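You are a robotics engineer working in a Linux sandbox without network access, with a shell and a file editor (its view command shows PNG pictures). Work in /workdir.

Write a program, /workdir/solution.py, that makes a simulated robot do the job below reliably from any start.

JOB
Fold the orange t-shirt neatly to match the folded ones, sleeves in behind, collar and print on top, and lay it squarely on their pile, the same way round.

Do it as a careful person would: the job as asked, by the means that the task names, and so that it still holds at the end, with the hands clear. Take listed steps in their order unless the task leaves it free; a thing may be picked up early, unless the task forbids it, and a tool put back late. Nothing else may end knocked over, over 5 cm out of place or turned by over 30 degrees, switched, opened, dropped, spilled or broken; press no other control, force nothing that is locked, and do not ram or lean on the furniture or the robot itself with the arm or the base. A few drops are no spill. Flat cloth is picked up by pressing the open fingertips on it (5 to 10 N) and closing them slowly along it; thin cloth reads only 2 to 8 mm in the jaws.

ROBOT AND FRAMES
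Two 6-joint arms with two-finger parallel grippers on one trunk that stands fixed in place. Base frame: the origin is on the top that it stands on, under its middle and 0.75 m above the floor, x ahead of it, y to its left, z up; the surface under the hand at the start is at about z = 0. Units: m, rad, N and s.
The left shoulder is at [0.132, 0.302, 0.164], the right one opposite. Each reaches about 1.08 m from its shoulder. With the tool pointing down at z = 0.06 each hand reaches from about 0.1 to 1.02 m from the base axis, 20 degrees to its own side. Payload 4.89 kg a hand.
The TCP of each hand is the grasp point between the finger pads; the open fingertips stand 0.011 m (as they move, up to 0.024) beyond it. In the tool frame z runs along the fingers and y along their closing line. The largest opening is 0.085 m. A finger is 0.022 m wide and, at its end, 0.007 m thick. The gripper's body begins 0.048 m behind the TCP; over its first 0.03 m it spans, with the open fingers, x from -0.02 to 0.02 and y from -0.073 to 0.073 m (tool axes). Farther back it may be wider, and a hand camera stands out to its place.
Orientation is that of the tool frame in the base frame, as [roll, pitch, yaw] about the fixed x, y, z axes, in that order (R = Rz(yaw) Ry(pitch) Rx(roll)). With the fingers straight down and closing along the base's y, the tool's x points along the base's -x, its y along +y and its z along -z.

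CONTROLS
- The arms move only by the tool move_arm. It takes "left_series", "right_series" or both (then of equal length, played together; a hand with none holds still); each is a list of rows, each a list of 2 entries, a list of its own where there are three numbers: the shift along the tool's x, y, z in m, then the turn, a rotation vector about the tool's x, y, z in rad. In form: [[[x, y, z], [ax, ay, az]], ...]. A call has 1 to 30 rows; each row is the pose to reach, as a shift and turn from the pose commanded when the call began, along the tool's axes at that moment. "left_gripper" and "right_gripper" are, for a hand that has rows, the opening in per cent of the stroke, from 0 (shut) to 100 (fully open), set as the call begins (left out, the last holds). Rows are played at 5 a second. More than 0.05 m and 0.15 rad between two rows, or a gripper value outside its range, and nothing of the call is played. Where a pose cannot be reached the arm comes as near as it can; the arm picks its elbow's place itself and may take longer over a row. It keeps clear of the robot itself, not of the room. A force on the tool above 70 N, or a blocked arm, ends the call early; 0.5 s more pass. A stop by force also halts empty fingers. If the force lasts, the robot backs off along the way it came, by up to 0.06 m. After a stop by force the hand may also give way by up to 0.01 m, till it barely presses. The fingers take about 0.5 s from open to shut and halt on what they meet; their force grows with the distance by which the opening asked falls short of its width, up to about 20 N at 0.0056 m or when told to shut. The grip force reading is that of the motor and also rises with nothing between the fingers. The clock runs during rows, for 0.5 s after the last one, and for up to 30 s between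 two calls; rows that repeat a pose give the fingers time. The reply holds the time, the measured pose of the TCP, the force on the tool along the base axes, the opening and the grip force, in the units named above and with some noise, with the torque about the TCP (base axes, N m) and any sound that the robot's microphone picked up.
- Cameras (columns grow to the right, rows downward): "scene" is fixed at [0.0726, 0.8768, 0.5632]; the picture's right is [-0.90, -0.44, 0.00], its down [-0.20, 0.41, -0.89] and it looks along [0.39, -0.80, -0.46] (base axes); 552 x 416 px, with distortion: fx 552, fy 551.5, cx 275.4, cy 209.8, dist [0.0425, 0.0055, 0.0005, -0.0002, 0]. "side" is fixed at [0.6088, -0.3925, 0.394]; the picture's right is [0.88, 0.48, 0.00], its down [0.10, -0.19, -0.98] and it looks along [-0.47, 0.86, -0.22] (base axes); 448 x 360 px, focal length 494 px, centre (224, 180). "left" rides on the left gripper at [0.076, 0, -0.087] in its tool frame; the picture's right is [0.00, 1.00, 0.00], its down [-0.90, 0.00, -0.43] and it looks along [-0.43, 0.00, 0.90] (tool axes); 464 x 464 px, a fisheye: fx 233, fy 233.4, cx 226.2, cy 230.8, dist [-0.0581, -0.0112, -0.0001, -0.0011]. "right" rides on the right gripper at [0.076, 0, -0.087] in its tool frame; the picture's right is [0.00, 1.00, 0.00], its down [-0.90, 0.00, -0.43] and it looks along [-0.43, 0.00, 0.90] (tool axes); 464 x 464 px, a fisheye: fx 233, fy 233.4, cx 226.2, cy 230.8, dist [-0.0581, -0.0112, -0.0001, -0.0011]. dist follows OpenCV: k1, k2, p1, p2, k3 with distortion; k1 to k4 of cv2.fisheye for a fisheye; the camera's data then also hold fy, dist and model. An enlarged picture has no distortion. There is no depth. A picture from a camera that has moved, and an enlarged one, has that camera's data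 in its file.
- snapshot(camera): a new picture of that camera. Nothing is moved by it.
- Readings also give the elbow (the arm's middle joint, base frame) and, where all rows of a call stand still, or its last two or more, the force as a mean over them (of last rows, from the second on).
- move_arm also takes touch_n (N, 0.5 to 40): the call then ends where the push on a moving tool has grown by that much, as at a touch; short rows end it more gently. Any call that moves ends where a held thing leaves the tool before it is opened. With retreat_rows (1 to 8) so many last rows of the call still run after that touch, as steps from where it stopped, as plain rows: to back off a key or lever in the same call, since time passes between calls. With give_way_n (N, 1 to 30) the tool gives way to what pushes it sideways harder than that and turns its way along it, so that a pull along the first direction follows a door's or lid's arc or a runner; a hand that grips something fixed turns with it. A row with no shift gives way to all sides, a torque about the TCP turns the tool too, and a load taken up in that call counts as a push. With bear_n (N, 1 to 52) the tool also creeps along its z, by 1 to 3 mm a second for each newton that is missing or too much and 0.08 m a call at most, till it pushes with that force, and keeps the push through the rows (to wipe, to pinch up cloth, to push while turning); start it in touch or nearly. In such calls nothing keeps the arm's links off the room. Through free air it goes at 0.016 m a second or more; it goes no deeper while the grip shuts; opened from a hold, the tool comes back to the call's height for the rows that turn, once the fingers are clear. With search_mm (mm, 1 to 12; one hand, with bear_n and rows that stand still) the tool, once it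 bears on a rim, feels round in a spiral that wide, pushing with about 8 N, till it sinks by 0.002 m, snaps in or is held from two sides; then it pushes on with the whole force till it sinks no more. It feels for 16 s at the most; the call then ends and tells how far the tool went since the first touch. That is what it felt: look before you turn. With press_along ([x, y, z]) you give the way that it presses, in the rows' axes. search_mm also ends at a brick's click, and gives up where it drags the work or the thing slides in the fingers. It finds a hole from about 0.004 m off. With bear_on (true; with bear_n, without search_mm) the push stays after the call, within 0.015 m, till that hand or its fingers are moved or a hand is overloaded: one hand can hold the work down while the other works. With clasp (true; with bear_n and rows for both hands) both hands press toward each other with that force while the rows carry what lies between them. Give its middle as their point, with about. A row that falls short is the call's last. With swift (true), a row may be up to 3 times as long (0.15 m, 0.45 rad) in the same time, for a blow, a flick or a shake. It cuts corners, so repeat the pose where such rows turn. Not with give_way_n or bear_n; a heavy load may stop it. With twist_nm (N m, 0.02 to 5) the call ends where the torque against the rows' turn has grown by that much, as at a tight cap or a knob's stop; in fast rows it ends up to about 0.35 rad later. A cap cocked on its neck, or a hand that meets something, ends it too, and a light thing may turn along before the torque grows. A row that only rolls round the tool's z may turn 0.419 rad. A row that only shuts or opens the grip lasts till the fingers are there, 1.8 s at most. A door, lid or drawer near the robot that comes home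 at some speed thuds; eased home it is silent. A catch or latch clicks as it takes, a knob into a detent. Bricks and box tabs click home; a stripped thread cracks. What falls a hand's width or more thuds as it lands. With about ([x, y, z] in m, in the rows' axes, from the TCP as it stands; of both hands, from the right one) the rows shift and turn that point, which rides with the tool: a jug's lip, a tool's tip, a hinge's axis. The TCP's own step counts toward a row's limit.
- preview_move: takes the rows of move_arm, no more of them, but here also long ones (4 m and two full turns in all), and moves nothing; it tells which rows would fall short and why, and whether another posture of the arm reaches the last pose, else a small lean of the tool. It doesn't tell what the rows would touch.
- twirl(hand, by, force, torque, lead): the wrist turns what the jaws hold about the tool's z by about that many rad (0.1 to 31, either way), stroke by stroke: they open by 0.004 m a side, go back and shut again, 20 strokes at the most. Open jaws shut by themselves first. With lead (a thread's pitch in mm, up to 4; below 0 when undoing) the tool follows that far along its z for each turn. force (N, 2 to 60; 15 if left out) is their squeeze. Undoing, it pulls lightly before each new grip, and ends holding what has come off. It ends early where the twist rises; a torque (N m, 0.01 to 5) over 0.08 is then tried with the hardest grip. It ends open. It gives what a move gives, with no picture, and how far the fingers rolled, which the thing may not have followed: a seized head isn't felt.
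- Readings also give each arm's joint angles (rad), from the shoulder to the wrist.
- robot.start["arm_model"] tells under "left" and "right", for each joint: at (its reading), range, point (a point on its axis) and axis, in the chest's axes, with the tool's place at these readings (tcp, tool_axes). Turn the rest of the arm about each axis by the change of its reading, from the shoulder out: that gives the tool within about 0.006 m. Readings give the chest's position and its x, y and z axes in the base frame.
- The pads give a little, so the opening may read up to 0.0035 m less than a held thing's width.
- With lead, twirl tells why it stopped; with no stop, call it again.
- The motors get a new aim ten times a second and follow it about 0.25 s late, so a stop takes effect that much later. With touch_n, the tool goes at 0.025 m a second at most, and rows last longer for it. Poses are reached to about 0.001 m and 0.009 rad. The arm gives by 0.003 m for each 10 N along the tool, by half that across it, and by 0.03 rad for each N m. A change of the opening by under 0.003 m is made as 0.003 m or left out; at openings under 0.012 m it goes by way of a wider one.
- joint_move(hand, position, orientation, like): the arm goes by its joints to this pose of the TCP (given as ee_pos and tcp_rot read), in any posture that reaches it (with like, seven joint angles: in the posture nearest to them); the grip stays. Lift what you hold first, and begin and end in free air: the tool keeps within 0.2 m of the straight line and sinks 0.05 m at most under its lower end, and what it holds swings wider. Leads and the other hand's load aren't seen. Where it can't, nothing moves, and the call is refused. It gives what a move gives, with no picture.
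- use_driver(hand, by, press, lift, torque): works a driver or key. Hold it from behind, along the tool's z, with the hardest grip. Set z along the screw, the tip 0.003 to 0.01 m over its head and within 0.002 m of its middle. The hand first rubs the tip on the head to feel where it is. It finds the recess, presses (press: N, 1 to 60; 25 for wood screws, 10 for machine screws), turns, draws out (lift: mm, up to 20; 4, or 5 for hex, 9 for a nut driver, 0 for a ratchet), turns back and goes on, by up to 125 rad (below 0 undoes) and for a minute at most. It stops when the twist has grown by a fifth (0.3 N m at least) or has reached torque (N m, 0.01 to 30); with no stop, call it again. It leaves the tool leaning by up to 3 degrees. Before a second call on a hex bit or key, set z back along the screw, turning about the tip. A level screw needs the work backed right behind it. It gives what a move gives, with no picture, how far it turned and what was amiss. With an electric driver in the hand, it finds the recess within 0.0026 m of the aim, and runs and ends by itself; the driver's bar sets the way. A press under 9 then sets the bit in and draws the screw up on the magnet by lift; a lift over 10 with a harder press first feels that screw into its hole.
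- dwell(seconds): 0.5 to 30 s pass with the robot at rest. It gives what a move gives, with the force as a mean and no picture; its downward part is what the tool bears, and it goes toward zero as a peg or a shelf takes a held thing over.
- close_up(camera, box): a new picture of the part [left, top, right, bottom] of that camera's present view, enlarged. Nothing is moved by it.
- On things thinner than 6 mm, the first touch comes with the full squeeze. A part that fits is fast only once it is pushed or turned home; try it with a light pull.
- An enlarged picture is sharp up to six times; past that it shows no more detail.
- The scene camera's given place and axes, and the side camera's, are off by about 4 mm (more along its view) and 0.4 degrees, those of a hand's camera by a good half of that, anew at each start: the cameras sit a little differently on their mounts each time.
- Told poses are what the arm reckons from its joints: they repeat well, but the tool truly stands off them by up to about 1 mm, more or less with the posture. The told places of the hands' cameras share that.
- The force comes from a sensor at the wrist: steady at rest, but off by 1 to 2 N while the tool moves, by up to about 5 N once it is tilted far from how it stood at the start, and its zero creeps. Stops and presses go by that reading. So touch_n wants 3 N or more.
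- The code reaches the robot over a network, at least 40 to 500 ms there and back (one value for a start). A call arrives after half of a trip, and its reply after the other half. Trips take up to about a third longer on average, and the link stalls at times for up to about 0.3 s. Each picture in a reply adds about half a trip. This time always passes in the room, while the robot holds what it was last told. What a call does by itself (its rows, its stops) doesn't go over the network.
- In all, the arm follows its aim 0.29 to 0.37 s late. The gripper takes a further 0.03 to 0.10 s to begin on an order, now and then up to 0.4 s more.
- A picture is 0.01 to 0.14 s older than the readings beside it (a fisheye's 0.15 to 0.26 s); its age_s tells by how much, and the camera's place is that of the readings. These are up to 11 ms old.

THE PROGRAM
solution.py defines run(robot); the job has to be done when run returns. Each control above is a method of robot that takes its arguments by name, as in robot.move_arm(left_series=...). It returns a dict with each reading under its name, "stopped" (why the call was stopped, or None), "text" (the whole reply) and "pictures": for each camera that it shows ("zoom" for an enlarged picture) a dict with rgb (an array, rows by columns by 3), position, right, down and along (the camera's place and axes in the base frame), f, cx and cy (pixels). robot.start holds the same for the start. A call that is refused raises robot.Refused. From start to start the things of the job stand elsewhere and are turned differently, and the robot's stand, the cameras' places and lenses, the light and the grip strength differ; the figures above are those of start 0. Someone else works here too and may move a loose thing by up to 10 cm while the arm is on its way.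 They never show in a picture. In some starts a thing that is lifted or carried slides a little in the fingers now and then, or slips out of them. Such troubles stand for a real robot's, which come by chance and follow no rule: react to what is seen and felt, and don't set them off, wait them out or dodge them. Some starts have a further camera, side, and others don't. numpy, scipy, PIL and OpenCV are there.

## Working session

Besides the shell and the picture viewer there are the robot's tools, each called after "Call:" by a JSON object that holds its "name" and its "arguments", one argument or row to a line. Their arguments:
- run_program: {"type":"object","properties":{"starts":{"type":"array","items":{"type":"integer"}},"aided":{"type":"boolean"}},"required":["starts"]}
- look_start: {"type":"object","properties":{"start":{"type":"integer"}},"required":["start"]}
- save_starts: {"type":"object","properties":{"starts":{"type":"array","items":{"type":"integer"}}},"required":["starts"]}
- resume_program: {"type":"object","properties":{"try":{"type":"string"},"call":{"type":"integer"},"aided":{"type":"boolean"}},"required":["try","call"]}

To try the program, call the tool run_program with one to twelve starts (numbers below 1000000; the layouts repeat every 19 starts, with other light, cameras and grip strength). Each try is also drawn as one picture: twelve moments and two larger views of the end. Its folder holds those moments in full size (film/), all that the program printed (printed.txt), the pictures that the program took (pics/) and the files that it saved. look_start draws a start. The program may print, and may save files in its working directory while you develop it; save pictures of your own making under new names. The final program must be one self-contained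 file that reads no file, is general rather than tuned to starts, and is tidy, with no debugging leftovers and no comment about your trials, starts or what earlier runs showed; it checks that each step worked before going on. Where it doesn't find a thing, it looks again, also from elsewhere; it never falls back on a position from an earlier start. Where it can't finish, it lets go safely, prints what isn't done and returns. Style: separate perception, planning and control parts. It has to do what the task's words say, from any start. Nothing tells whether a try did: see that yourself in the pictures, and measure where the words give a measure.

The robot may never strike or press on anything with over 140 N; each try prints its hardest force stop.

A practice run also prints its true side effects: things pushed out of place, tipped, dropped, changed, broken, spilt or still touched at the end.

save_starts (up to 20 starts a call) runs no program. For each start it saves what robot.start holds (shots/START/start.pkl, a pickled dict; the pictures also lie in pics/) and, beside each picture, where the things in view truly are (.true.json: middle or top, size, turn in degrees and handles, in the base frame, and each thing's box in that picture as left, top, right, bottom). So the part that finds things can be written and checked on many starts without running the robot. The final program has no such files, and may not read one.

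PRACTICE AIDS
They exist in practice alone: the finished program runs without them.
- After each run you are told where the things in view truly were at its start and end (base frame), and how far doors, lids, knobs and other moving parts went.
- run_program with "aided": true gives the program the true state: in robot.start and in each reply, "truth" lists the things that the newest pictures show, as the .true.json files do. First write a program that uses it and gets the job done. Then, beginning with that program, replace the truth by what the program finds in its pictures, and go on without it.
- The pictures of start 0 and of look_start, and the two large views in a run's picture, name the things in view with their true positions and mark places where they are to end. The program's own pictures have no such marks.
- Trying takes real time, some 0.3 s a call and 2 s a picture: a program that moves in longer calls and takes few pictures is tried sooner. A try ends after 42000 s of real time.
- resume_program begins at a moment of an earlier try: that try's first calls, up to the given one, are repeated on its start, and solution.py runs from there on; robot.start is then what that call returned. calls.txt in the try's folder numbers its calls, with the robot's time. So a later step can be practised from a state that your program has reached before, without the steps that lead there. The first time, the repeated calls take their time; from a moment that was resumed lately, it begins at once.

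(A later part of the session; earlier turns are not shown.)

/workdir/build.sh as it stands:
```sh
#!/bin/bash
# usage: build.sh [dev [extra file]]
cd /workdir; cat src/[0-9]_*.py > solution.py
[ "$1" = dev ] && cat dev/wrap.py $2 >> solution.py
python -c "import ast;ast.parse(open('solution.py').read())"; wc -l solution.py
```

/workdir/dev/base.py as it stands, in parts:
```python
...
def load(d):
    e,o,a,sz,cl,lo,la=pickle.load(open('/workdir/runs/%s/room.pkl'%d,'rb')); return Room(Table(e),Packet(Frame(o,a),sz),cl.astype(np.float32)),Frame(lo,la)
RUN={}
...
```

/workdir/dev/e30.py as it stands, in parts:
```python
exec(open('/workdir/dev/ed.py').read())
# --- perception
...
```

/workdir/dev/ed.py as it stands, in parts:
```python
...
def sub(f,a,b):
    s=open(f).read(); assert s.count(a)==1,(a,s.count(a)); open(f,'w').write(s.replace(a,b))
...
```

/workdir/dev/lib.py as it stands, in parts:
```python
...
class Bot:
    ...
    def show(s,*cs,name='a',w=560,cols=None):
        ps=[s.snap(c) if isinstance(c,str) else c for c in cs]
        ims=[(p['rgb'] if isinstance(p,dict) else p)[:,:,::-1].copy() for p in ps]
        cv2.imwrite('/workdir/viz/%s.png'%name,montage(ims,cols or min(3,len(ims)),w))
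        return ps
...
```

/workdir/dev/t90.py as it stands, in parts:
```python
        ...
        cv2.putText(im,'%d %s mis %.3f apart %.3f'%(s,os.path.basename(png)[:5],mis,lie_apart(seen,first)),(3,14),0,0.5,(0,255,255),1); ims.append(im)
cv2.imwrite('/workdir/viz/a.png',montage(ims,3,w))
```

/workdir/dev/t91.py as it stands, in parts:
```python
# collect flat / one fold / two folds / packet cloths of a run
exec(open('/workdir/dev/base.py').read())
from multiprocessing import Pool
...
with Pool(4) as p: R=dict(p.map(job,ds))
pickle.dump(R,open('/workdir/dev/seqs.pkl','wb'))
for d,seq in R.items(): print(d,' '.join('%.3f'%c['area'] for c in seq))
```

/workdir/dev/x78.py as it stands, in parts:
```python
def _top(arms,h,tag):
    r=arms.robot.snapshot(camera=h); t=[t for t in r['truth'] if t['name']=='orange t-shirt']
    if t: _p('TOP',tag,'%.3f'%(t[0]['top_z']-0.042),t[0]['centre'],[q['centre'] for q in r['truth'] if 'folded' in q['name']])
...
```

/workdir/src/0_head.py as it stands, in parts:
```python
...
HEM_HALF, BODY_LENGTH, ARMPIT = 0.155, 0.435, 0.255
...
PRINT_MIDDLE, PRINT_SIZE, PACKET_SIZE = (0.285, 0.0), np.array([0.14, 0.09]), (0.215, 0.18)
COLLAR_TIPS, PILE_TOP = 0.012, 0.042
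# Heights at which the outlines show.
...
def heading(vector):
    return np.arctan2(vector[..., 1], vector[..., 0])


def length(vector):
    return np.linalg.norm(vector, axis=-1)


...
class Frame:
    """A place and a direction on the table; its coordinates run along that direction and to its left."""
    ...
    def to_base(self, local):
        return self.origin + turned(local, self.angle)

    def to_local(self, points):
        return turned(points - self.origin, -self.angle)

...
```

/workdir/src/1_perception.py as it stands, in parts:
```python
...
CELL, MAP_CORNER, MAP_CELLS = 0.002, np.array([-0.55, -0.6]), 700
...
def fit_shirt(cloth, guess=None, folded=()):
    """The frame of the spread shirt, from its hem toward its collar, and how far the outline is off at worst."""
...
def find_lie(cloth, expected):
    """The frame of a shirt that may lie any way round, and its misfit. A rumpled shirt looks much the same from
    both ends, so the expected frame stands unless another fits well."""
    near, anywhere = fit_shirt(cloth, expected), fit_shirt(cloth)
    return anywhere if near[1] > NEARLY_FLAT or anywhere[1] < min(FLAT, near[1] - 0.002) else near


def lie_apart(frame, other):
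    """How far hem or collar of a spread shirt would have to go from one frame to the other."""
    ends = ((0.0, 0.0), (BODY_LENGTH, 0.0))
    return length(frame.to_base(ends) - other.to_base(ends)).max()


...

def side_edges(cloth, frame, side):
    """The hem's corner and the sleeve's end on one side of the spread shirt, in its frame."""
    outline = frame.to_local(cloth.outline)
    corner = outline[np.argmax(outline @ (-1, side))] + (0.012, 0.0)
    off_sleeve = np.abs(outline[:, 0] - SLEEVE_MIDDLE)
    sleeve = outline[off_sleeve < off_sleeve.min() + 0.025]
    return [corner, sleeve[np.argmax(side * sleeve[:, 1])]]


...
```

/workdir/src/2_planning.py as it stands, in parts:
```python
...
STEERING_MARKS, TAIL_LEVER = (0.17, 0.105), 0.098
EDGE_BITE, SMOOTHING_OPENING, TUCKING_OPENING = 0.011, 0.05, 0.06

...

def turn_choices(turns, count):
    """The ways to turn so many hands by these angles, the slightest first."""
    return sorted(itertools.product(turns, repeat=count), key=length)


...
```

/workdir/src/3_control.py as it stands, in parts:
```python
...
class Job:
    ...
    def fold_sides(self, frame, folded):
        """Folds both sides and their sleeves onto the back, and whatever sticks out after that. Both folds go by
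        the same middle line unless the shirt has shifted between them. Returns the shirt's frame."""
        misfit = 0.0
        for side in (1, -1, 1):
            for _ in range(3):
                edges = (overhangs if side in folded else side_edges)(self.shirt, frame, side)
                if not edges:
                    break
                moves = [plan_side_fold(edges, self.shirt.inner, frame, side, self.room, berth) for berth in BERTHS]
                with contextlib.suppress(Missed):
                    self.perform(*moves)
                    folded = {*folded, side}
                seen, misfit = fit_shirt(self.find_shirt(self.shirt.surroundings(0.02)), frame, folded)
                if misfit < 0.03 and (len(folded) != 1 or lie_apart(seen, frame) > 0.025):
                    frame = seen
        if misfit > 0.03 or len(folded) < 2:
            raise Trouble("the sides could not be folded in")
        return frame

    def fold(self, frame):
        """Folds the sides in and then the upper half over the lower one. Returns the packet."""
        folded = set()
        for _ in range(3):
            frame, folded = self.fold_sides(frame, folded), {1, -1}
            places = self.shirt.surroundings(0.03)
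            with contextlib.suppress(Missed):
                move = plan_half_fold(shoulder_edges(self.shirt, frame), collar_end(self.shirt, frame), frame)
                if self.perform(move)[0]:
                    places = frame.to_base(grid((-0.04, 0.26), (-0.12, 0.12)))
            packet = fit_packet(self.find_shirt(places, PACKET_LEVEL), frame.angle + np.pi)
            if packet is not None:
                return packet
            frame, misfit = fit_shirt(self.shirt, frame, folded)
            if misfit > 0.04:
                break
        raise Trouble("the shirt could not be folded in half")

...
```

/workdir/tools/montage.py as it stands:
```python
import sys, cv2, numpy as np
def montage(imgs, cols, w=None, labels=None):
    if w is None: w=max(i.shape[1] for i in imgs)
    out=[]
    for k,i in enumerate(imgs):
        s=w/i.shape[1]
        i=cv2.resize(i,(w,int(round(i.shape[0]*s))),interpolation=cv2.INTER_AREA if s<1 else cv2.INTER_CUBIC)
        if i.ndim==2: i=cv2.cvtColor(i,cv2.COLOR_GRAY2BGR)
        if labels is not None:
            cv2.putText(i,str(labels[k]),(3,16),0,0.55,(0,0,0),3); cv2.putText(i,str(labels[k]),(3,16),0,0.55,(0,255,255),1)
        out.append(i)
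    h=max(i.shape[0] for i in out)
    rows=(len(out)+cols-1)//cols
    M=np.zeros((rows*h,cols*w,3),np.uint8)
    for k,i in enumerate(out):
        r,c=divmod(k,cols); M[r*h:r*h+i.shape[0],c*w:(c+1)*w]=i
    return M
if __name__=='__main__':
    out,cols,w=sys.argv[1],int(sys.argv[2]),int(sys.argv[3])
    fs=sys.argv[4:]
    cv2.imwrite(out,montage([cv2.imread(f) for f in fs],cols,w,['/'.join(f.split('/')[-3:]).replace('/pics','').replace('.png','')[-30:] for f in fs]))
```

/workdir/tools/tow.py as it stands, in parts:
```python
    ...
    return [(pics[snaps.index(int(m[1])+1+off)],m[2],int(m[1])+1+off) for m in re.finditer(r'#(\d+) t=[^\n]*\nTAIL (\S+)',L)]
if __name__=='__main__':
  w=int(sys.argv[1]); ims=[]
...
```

```bash
cd /workdir; export OMP_NUM_THREADS=1 OPENBLAS_NUM_THREADS=1; ls runs | cut -c1-3 | uniq -c | awk '$1>3'; cat > dev/t92.py <<'EOF'
exec(open('/workdir/dev/base.py').read())
R=pickle.load(open('/workdir/dev/seqs.pkl','rb'))
class C_:
    def __init__(s,c): s.__dict__.update(c); s.mask=np.unpackbits(c['mask'])[:MAP_CELLS**2].reshape(MAP_CELLS,-1).astype(bool)
def profile(c,frame,xs):
    o=frame.to_local(c.outline); return np.array([o[np.abs(o[:,1]-x)<0.0021,0].max(initial=0) for x in xs])
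def tips(c,frame):
    xs=np.arange(-0.08,0.0801,0.002); p=ndimage.gaussian_filter1d(profile(c,frame,xs),1.0)
    out=[]
    for sg in (1,-1):
        sel=sg*xs>0.02; w=np.maximum(p-(p[sel].max()-0.005),0)*sel; out.append((w@xs/w.sum(),p[sel].max()))
    return np.array(out)
def edge(c,frame,side,lo,hi):
    o=frame.to_local(c.outline); o=o[(o[:,0]>lo)&(o[:,0]<hi)&(side*o[:,1]>0.03)]; return np.median(o[:,1])
if __name__=='__main__':
  rows=[]; ims=[]; w=300
  for d,seq in R.items():
    if not seq: continue
    s=int(d.split('start')[1]); lane=load(RUN[s%19])[1]; A=np.array([c['area'] for c in seq])
    k=np.flatnonzero(A>0.122)[-1]; k2=k+np.flatnonzero(A[k:]<0.085)[0]; c0,c1,c2=C_(seq[k]),C_(seq[k+1]),C_(seq[k2])
    f,mis=find_lie(c0,lane); t0,t1,t2=(tips(c,f) for c in (c0,c1,c2))
    row=[t0[:,0].mean(),np.diff(-t0[:,0])[0],t1[1,0]-t0[1,0],edge(c1,f,-1,0.1,0.24)-edge(c0,f,-1,0.1,0.24),edge(c1,f,1,0.33,0.39),edge(c1,f,1,0.2,0.26),edge(c1,f,1,0.01,0.07),
      t2[1,0]-t1[1,0],edge(c2,f,1,0.33,0.39),edge(c2,f,-1,0.33,0.39),edge(c2,f,-1,0.2,0.26),edge(c2,f,-1,0.01,0.07)]
    row.append(t2[1,0]+row[1]/2-(row[8]+row[9])/2); rows.append(row)
    print('%5d L%-2d'%(s,s%19),' '.join('%6.1f'%(1000*v) for v in row))
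    im=_top.top(c0.png,f.to_base((0.42,0)),0.15,0.004,w,f.angle)
    for y,x in t0: cv2.circle(im,(int(w/2-y/0.15*w/2),int(w/2-(x-0.42)/0.15*w/2)),2,(255,0,0),-1)
    cv2.line(im,(w//2,0),(w//2,w),(255,255,0),1); cv2.putText(im,str(s),(3,100),0,0.5,(0,255,255),1); ims.append(im[80:230])
  print('          collar  width  shift1 shiftB  Ltop   Lmid   Lhem  shift2  Ltop2  Rtop   Rmid   Rhem   off')
  print('mean     ',' '.join('%6.1f'%(1000*v) for v in np.mean(rows,0))); print('sd       ',' '.join('%6.1f'%(1000*v) for v in np.std(rows,0)))
  cv2.imwrite('/workdir/viz/a.png',np.vstack([np.hstack(ims[i:i+4]) for i in range(0,len(ims)-3,4)]))
EOF
python dev/t92.py
```

```text
      4 007
     12 008
     10 015
      9 016
     12 018
     12 020
     12 022
     12 023
     12 024
     12 027
     12 036
     12 045
     12 046
  342 L0    -1.0   97.2   -0.3    5.7   93.5   96.4   92.7    4.3   98.6  -86.8  -88.8  -86.7   -2.9
  344 L2    -6.8  102.7    3.1    2.5   94.1   97.1   89.9   12.9   99.7  -79.3  -83.5  -85.2   -1.0
  345 L3    -0.5   99.1    8.4   11.4   85.8   92.1   94.1    2.9   91.4  -92.4  -90.3  -81.4   11.3
  349 L7   -10.3  101.4   16.8    9.4   95.2   97.8   93.7   -1.4   94.8  -93.2  -82.6  -79.2    4.2
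  350 L8    12.9   96.7    2.2    7.1   98.1   94.9   85.8   -5.4   96.7  -84.3  -86.1  -74.0    3.5
  353 L11   -6.8   99.0    4.0    3.7   82.8   86.0   85.2    1.4   84.2  -87.7  -88.1  -84.7    0.3
  354 L12   -8.4   98.0    3.6    3.9   91.0   94.3   88.2   -4.6   92.2  -99.0  -95.5  -82.2   -5.9
  355 L13  -13.6   96.7    1.8    8.5   84.3   88.8   91.0   -9.0   77.5 -100.6  -93.7  -80.8   -9.3
  356 L14   -5.6   98.7    4.4    3.9   83.6   85.5   85.7    7.0   88.6  -88.6  -88.6  -82.6    5.8
  357 L15  -10.3   98.4   12.0   15.8   86.9   92.0   86.0    0.3   88.3  -94.1  -86.3  -80.3    4.9
  358 L16   11.2   91.3    7.3    9.6   95.0   95.6   89.8   -3.1   81.8 -101.9  -96.7  -85.3   25.5
  359 L17   -2.4  100.5    7.2   11.3   87.8   91.0   94.3    1.1   87.8  -81.8  -84.4  -78.3    2.9
 1000 L12   -3.4  101.5    6.9    3.0   87.1   87.7   80.0    2.9   89.4  -78.4  -83.9  -74.6    1.0
 1001 L13   -5.6   99.5    4.6    6.0   84.8   87.6   90.9    1.1   86.5  -95.1  -91.6  -80.1    4.4
 1002 L14  -12.5  102.1    8.8    5.8   85.1   88.7   88.2  -12.8   74.1  -87.6  -87.3  -71.6   -9.7
 1003 L15   -8.2   95.7    2.6    4.1   86.6   85.2   79.4   -5.5   82.1 -103.5  -99.0  -89.9   -0.4
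 1004 L16    2.0   99.1    9.5   12.1   87.2   88.8   88.2    0.9   88.4  -78.4  -82.9  -80.9    7.4
 1005 L17   -3.0   97.4    5.3    5.2   83.6   90.1   91.1   -6.5   75.4 -105.1 -100.3  -86.9   10.6
 1006 L18   -8.6   98.0    4.5    4.2   78.4   87.1   94.5   -1.6   79.9  -96.9  -95.3  -96.4    2.8
 1007 L0    -3.5  104.8   16.2   13.4   88.5   91.7   88.9    0.2   88.6  -80.3  -83.7  -80.6    8.7
 1008 L1     9.8   96.1    4.2    4.4   86.5   87.0   78.5    2.4   87.6  -86.5  -88.5  -86.8   15.9
 1009 L2     6.3  100.8    6.4    5.1   97.7  101.0   93.9  -10.1   89.0  -84.3  -82.7  -78.1    0.2
 1010 L3    -2.5   94.9    5.8   12.4   90.9   93.2   83.5   -2.8   88.7  -88.7  -84.9  -76.5    0.5
 1011 L4    -1.6   98.7   11.3   11.4   86.9   93.8   89.6    2.5   88.6  -87.5  -87.4  -83.8   11.6
          collar  width  shift1 shiftB  Ltop   Lmid   Lhem  shift2  Ltop2  Rtop   Rmid   Rhem   off
mean        -3.0   98.7    6.5    7.5   88.4   91.4   88.5   -1.0   87.5  -90.1  -88.8  -81.9    3.8
sd           7.0    2.8    4.2    3.8    4.9    4.2    4.6    5.5    6.5    7.9    5.2    5.3    7.6
```

View /workdir/viz/a.png

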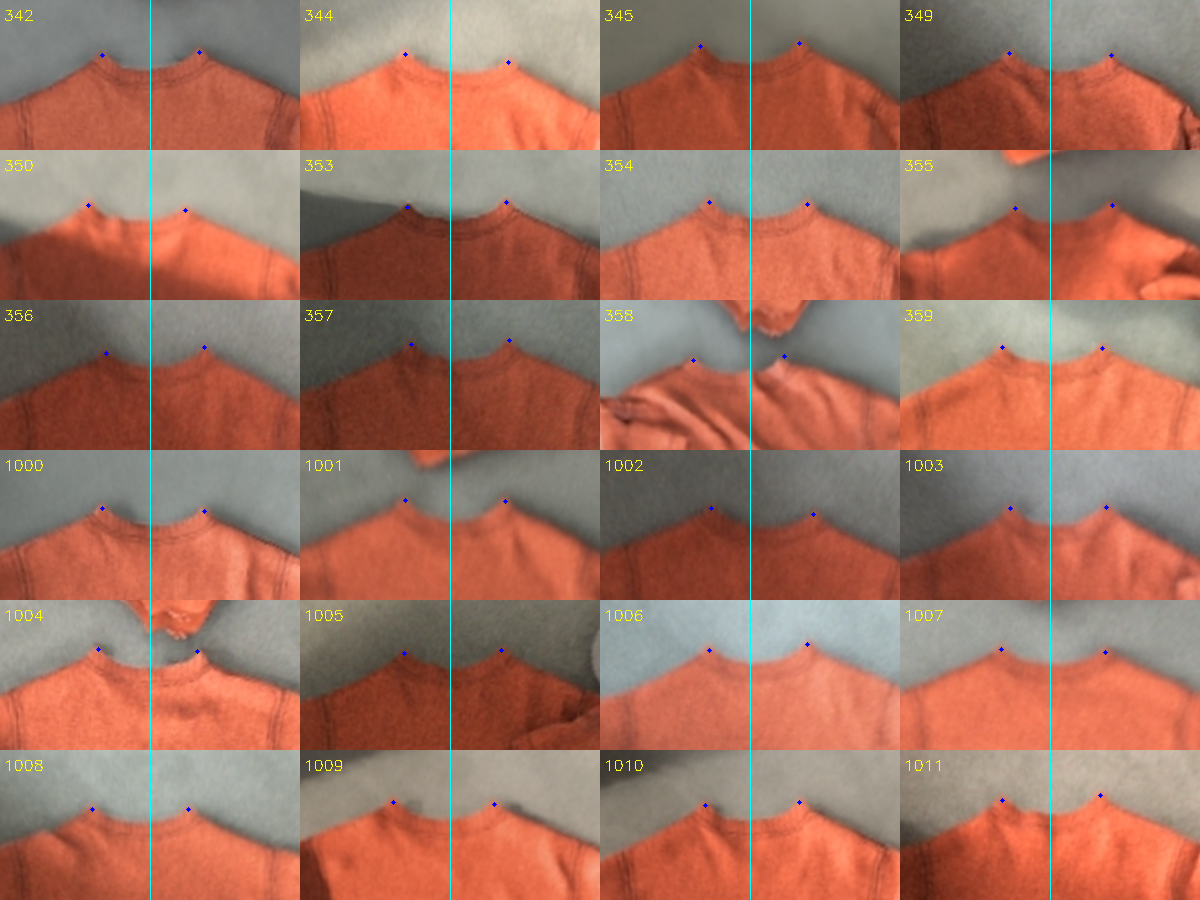

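```bash
cd /workdir; export OMP_NUM_THREADS=1 OPENBLAS_NUM_THREADS=1; python tools/judge.py 046 400; cp viz/a.png viz/judge046.png; python - <<'EOF'
import re,glob
# call patterns of 046: number of calls, and moves between snapshots
for d in sorted(glob.glob('/workdir/runs/046_*')):
    L=[l.split() for l in open(d+'/calls.txt') if l[:1].isdigit()]
    s=''.join('m' if l[3]=='move_arm' else '|' for l in L)
    print(d[-4:],len(L),L[-1][1],' '.join(str(len(x)) for x in s.split('|')))
EOF
cat runs/046_start1005/printed.txt | head
```

```text
1000 L12 beyond edges collar/left/fold/right [ 0.007 -0.002 -0.008 -0.005] size diff [-0.    -0.008] turn 4 bulge 0.003 centre [ 0.008 -0.002] neck y 0.007 (off own middle 0.002)
1001 L13 beyond edges collar/left/fold/right [ 0.006  0.004 -0.009 -0.004] size diff [-0.003  0.   ] turn -1 bulge 0.003 centre [0.003 0.001] neck y -0.008 (off own middle -0.011)
1002 L14 beyond edges collar/left/fold/right [ 0.003 -0.008 -0.004 -0.009] size diff [-0.001 -0.017] turn -0 bulge 0.002 centre [-0.004  0.004] neck y 0.010 (off own middle 0.010)
1003 L15 beyond edges collar/left/fold/right [-0.004  0.014 -0.011 -0.006] size diff [-0.016  0.008] turn 1 bulge 0.009 centre [-0.006  0.003] neck y 0.002 (off own middle -0.006)
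1004 L16 beyond edges collar/left/fold/right [ 0.002 -0.005 -0.002 -0.002] size diff [-0.    -0.007] turn -1 bulge 0.003 centre [-0.002 -0.005] neck y -0.018 (off own middle -0.014)
1005 L17 beyond edges collar/left/fold/right [ 0.008  0.005 -0.007  0.004] size diff [0.001 0.009] turn 1 bulge 0.003 centre [-0.     0.003] neck y -0.014 (off own middle -0.014)
1006 L18 beyond edges collar/left/fold/right [-0.005  0.003  0.01   0.005] size diff [0.006 0.009] turn 2 bulge 0.002 centre [-0.015 -0.003] neck y -0.009 (off own middle -0.008)
1007 L0  beyond edges collar/left/fold/right [ 0.006  0.001 -0.006 -0.006] size diff [-0.    -0.005] turn -0 bulge 0.004 centre [ 0.002 -0.002] neck y -0.011 (off own middle -0.014)
1008 L1  beyond edges collar/left/fold/right [ 0.    -0.007 -0.006  0.002] size diff [-0.006 -0.005] turn 1 bulge 0.003 centre [-0.003 -0.006] neck y -0.028 (off own middle -0.024)
1009 L2  beyond edges collar/left/fold/right [-0.008 -0.005 -0.003 -0.006] size diff [-0.011 -0.011] turn -1 bulge 0.002 centre [-0.009  0.002] neck y -0.001 (off own middle 0.000)
1010 L3  beyond edges collar/left/fold/right [ 0.002  0.005 -0.003 -0.001] size diff [-0.     0.004] turn 1 bulge 0.003 centre [-0.008  0.004] neck y 0.000 (off own middle -0.004)
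1011 L4  beyond edges collar/left/fold/right [-0.005 -0.005 -0.001 -0.001] size diff [-0.005 -0.006] turn -1 bulge 0.003 centre [-0.006 -0.003] neck y -0.016 (off own middle -0.012)
1000 107 304.0 1 0 1 1 1 1 7 2 9 1 8 1 6 1 7 1 6 1 1 4 1 4 1 1 11 1 1 0
1001 97 231.7 1 0 1 1 1 1 6 1 9 1 8 1 6 1 6 1 7 1 1 4 1 4 11 0
1002 104 271.4 1 0 1 1 1 1 7 1 9 1 7 1 6 1 6 1 6 1 1 6 1 3 1 4 11 0
1003 111 267.4 1 0 1 1 1 1 7 1 9 1 8 1 7 1 6 1 7 1 1 6 1 1 1 3 1 4 11 0
1004 95 231.4 1 0 1 1 1 1 7 1 9 1 7 1 6 1 6 1 6 1 1 3 1 4 11 0
1005 108 288.0 1 0 1 1 1 1 7 1 9 1 1 8 1 1 1 6 1 1 6 1 9 1 1 4 1 4 11 0
1006 97 259.9 1 0 1 1 1 1 7 1 8 1 8 1 6 1 7 1 6 1 1 4 1 4 11 0
1007 96 239.8 1 0 1 1 1 1 7 1 8 1 8 1 6 1 7 1 6 1 1 3 1 4 11 0
1008 96 237.9 1 0 1 1 1 1 7 1 8 1 8 1 6 1 6 1 6 1 1 4 1 4 11 0
1009 97 253.9 1 0 1 1 1 1 7 1 8 1 7 1 7 1 6 1 7 1 1 4 1 4 11 0
1010 109 288.7 1 0 1 1 1 1 7 1 9 1 8 1 6 1 7 1 7 1 1 6 1 1 3 1 4 11 0
1011 104 290.6 1 0 1 1 1 1 7 1 8 1 8 1 7 1 6 1 6 1 1 7 1 3 1 4 9 0
```

```bash
cd /workdir; export OMP_NUM_THREADS=1 OPENBLAS_NUM_THREADS=1; cat dev/ed.py; cat > dev/e93.py <<'EOF'
exec(open('/workdir/dev/ed.py').read())
sub(H,"COLLAR_TIPS, PILE_TOP = 0.012, 0.042","COLLAR_HALF, COLLAR_TIPS, PILE_TOP = 0.05, 0.012, 0.042")
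sub(V,'''def side_edges(cloth, frame, side):''','''def collar_middle(cloth, frame):
    """The place between the tips of the spread shirt's collar, in its frame; on its axis where they don't show."""
    outline = frame.to_local(cloth.outline)
    strips = [outline[np.abs(outline[:, 1] - side * COLLAR_HALF) < 0.03] for side in (1, -1)]
    left, right = (strip[strip[:, 0] > strip[:, 0].max() - 0.004].mean(0) for strip in strips)
    return (left + right) / 2 if abs(length(left - right) - 2 * COLLAR_HALF) < 0.014 else np.array([BODY_LENGTH, 0.0])


def side_edges(cloth, frame, side):''')
sub(P,"EDGE_BITE, SMOOTHING_OPENING, TUCKING_OPENING = 0.011, 0.05, 0.06","EDGE_BITE, FOLDING_DRIFT, SMOOTHING_OPENING, TUCKING_OPENING = 0.011, 0.007, 0.05, 0.06")
sub(P,'''def turn_choices(turns, count):''','''def plan_middle_line(cloth, frame):
    """The frame by which the sides are folded. It runs through the collar, and allows for the whole shirt being drawn
    a little to the left when that side is folded first."""
    return Frame(frame.to_base((0.0, FOLDING_DRIFT)), frame.angle + heading(collar_middle(cloth, frame)))


def turn_choices(turns, count):''')
sub(C,"""                    frame = seen
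""","""                    frame = seen if folded else plan_middle_line(self.shirt, seen)
""")
sub(C,"""        folded = set()
""","""        frame, folded = plan_middle_line(self.shirt, frame), set()
""")
EOF
python dev/e93.py; cat > dev/t94.py <<'EOF'
exec(open('/workdir/dev/t92.py').read().split("if __name__")[0])
for d,seq in R.items():
    if not seq: continue
    s=int(d.split('start')[1]); lane=load(RUN[s%19])[1]; A=np.array([c['area'] for c in seq])
    k=np.flatnonzero(A>0.122)[-1]; c0,c1=C_(seq[k]),C_(seq[k+1])
    f,mis=find_lie(c0,lane); g=plan_middle_line(c0,f); seen,m=fit_shirt(c1,g,{1})
    print(s,collar_middle(c0,f),'ref %.3f'%tips(c0,f)[:,0].mean(),'apart after first fold %.3f (was %.3f)'%(lie_apart(seen,g),lie_apart(seen,f)))
EOF
python dev/t94.py
```

```text
H,V,P,C='/workdir/src/0_head.py','/workdir/src/1_perception.py','/workdir/src/2_planning.py','/workdir/src/3_control.py'
def sub(f,a,b):
    s=open(f).read(); assert s.count(a)==1,(a,s.count(a)); open(f,'w').write(s.replace(a,b))
def block(f,first,until,new):
    s=open(f).read(); assert s.count(first)==1,(first,s.count(first)); i=s.index(first); j=s.index(until,i+1) if until else len(s); open(f,'w').write(s[:i]+new+s[j:])
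342 [ 0.435 -0.001] ref -0.001 apart after first fold 0.005 (was 0.010)
344 [ 0.43  -0.007] ref -0.007 apart after first fold 0.005 (was 0.012)
345 [ 0.444 -0.   ] ref -0.000 apart after first fold 0.008 (was 0.015)
349 [ 0.434 -0.01 ] ref -0.010 apart after first fold 0.014 (was 0.015)
350 [0.431 0.013] ref 0.013 apart after first fold 0.017 (was 0.015)
353 [ 0.433 -0.007] ref -0.007 apart after first fold 0.003 (was 0.010)
354 [ 0.435 -0.008] ref -0.008 apart after first fold 0.005 (was 0.012)
355 [ 0.432 -0.014] ref -0.014 apart after first fold 0.008 (was 0.014)
356 [ 0.438 -0.006] ref -0.006 apart after first fold 0.005 (was 0.009)
357 [ 0.446 -0.011] ref -0.010 apart after first fold 0.015 (was 0.022)
358 [0.429 0.01 ] ref 0.011 apart after first fold 0.004 (was 0.021)
359 [ 0.441 -0.002] ref -0.002 apart after first fold 0.011 (was 0.017)
1000 [ 0.428 -0.003] ref -0.003 apart after first fold 0.004 (was 0.007)
1001 [ 0.438 -0.005] ref -0.006 apart after first fold 0.009 (was 0.016)
1002 [ 0.427 -0.012] ref -0.013 apart after first fold 0.007 (was 0.013)
1003 [ 0.431 -0.008] ref -0.008 apart after first fold 0.004 (was 0.007)
1004 [0.438 0.002] ref 0.002 apart after first fold 0.011 (was 0.018)
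1005 [ 0.437 -0.003] ref -0.003 apart after first fold 0.007 (was 0.012)
1006 [ 0.441 -0.009] ref -0.009 apart after first fold 0.003 (was 0.008)
1007 [ 0.438 -0.003] ref -0.004 apart after first fold 0.016 (was 0.023)
1008 [0.429 0.01 ] ref 0.010 apart after first fold 0.013 (was 0.008)
1009 [0.435 0.007] ref 0.006 apart after first fold 0.015 (was 0.011)
1010 [ 0.435 -0.003] ref -0.002 apart after first fold 0.013 (was 0.020)
1011 [ 0.44  -0.002] ref -0.002 apart after first fold 0.005 (was 0.012)
```

```bash
cd /workdir; export OMP_NUM_THREADS=1 OPENBLAS_NUM_THREADS=1; cat dev/mockall.sh; ./build.sh dev; bash dev/mockall.sh 2>&1 | tail -30 | cut -c1-220; ./build.sh
```

```text
cd /workdir; export OMP_NUM_THREADS=1 OPENBLAS_NUM_THREADS=1; rm -f /tmp/mock_start*/transits.pkl
(for i in 0 2 4 6 8 10 12 14 16 18; do python dev/mock.py $i | tr '\n' ' '; echo L$i; done > /tmp/a0.txt & for i in 1 3 5 7 9 11 13 15 17; do python dev/mock.py $i | tr '\n' ' '; echo L$i; done > /tmp/a1.txt; wait); cat /tmp/a0.txt /tmp/a1.txt | tr '\n' ';'; echo
1734 solution.py
Still running in the background as job /tmp/bash_jobs.1000/016100ae016a (pid 3630).
```

```bash
cd /workdir; cat /tmp/bash_jobs.1000/016100ae016a/stdout | tail -5; cat /tmp/a0.txt /tmp/a1.txt | cut -c1-150; diff solution.py dev/solution_v1.py; awk 'length>120' solution.py
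```

```text
cd /workdir; export OMP_NUM_THREADS=1 OPENBLAS_NUM_THREADS=1; rm -f /tmp/mock_start*/transits.pkl
(for i in 0 2 4 6 8 10 12 14 16 18; do python dev/mock.py $i | tr '\n' ' '; echo L$i; done > /tmp/a0.txt & for i in 1 3 5 7 9 11 13 15 17; do python dev/mock.py $i | tr '\n' ' '; echo L$i; done > /tmp/a1.txt; wait); cat /tmp/a0.txt /tmp/a1.txt | tr '\n' ';'; echo
1734 solution.py
66 s real, t=162 L0;75 s real, t=172 L2;76 s real, t=186 L4;74 s real, t=182 L6;79 s real, t=176 L8;89 s real, t=176 L10;96 s real, t=160 L12;99 s real, t=179 L14;72 s real, t=157 L16;79 s real, t=178 L18;69 s real, t=17
1630 solution.py
66 s real, t=162 L0
75 s real, t=172 L2
76 s real, t=186 L4
74 s real, t=182 L6
79 s real, t=176 L8
89 s real, t=176 L10
96 s real, t=160 L12
99 s real, t=179 L14
72 s real, t=157 L16
79 s real, t=178 L18
69 s real, t=171 L1
85 s real, t=191 L3
63 s real, t=164 L5
103 s real, t=173 L7
78 s real, t=172 L9
89 s real, t=178 L11
87 s real, t=163 L13
102 s real, t=195 L15
121 s real, t=174 L17
78c78
< COLLAR_HALF, COLLAR_TIPS, PILE_TOP = 0.05, 0.012, 0.042
---
> COLLAR_TIPS, PILE_TOP = 0.012, 0.042
516,523d515
< def collar_middle(cloth, frame):
<     """The place between the tips of the spread shirt's collar, in its frame; on its axis where they don't show."""
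<     outline = frame.to_local(cloth.outline)
<     strips = [outline[np.abs(outline[:, 1] - side * COLLAR_HALF) < 0.03] for side in (1, -1)]
<     left, right = (strip[strip[:, 0] > strip[:, 0].max() - 0.004].mean(0) for strip in strips)
<     return (left + right) / 2 if abs(length(left - right) - 2 * COLLAR_HALF) < 0.014 else np.array([BODY_LENGTH, 0.0])
< 
< 
603c595
< EDGE_BITE, FOLDING_DRIFT, SMOOTHING_OPENING, TUCKING_OPENING = 0.011, 0.007, 0.05, 0.06
---
> EDGE_BITE, SMOOTHING_OPENING, TUCKING_OPENING = 0.011, 0.05, 0.06
1042,1047d1033
< def plan_middle_line(cloth, frame):
<     """The frame by which the sides are folded. It runs through the collar, and allows for the whole shirt being drawn
<     a little to the left when that side is folded first."""
<     return Frame(frame.to_base((0.0, FOLDING_DRIFT)), frame.angle + heading(collar_middle(cloth, frame)))
< 
< 
1551c1537
<                     frame = seen if folded else plan_middle_line(self.shirt, seen)
---
>                     frame = seen
1558c1544
<         frame, folded = plan_middle_line(self.shirt, frame), set()
---
>         folded = set()
```

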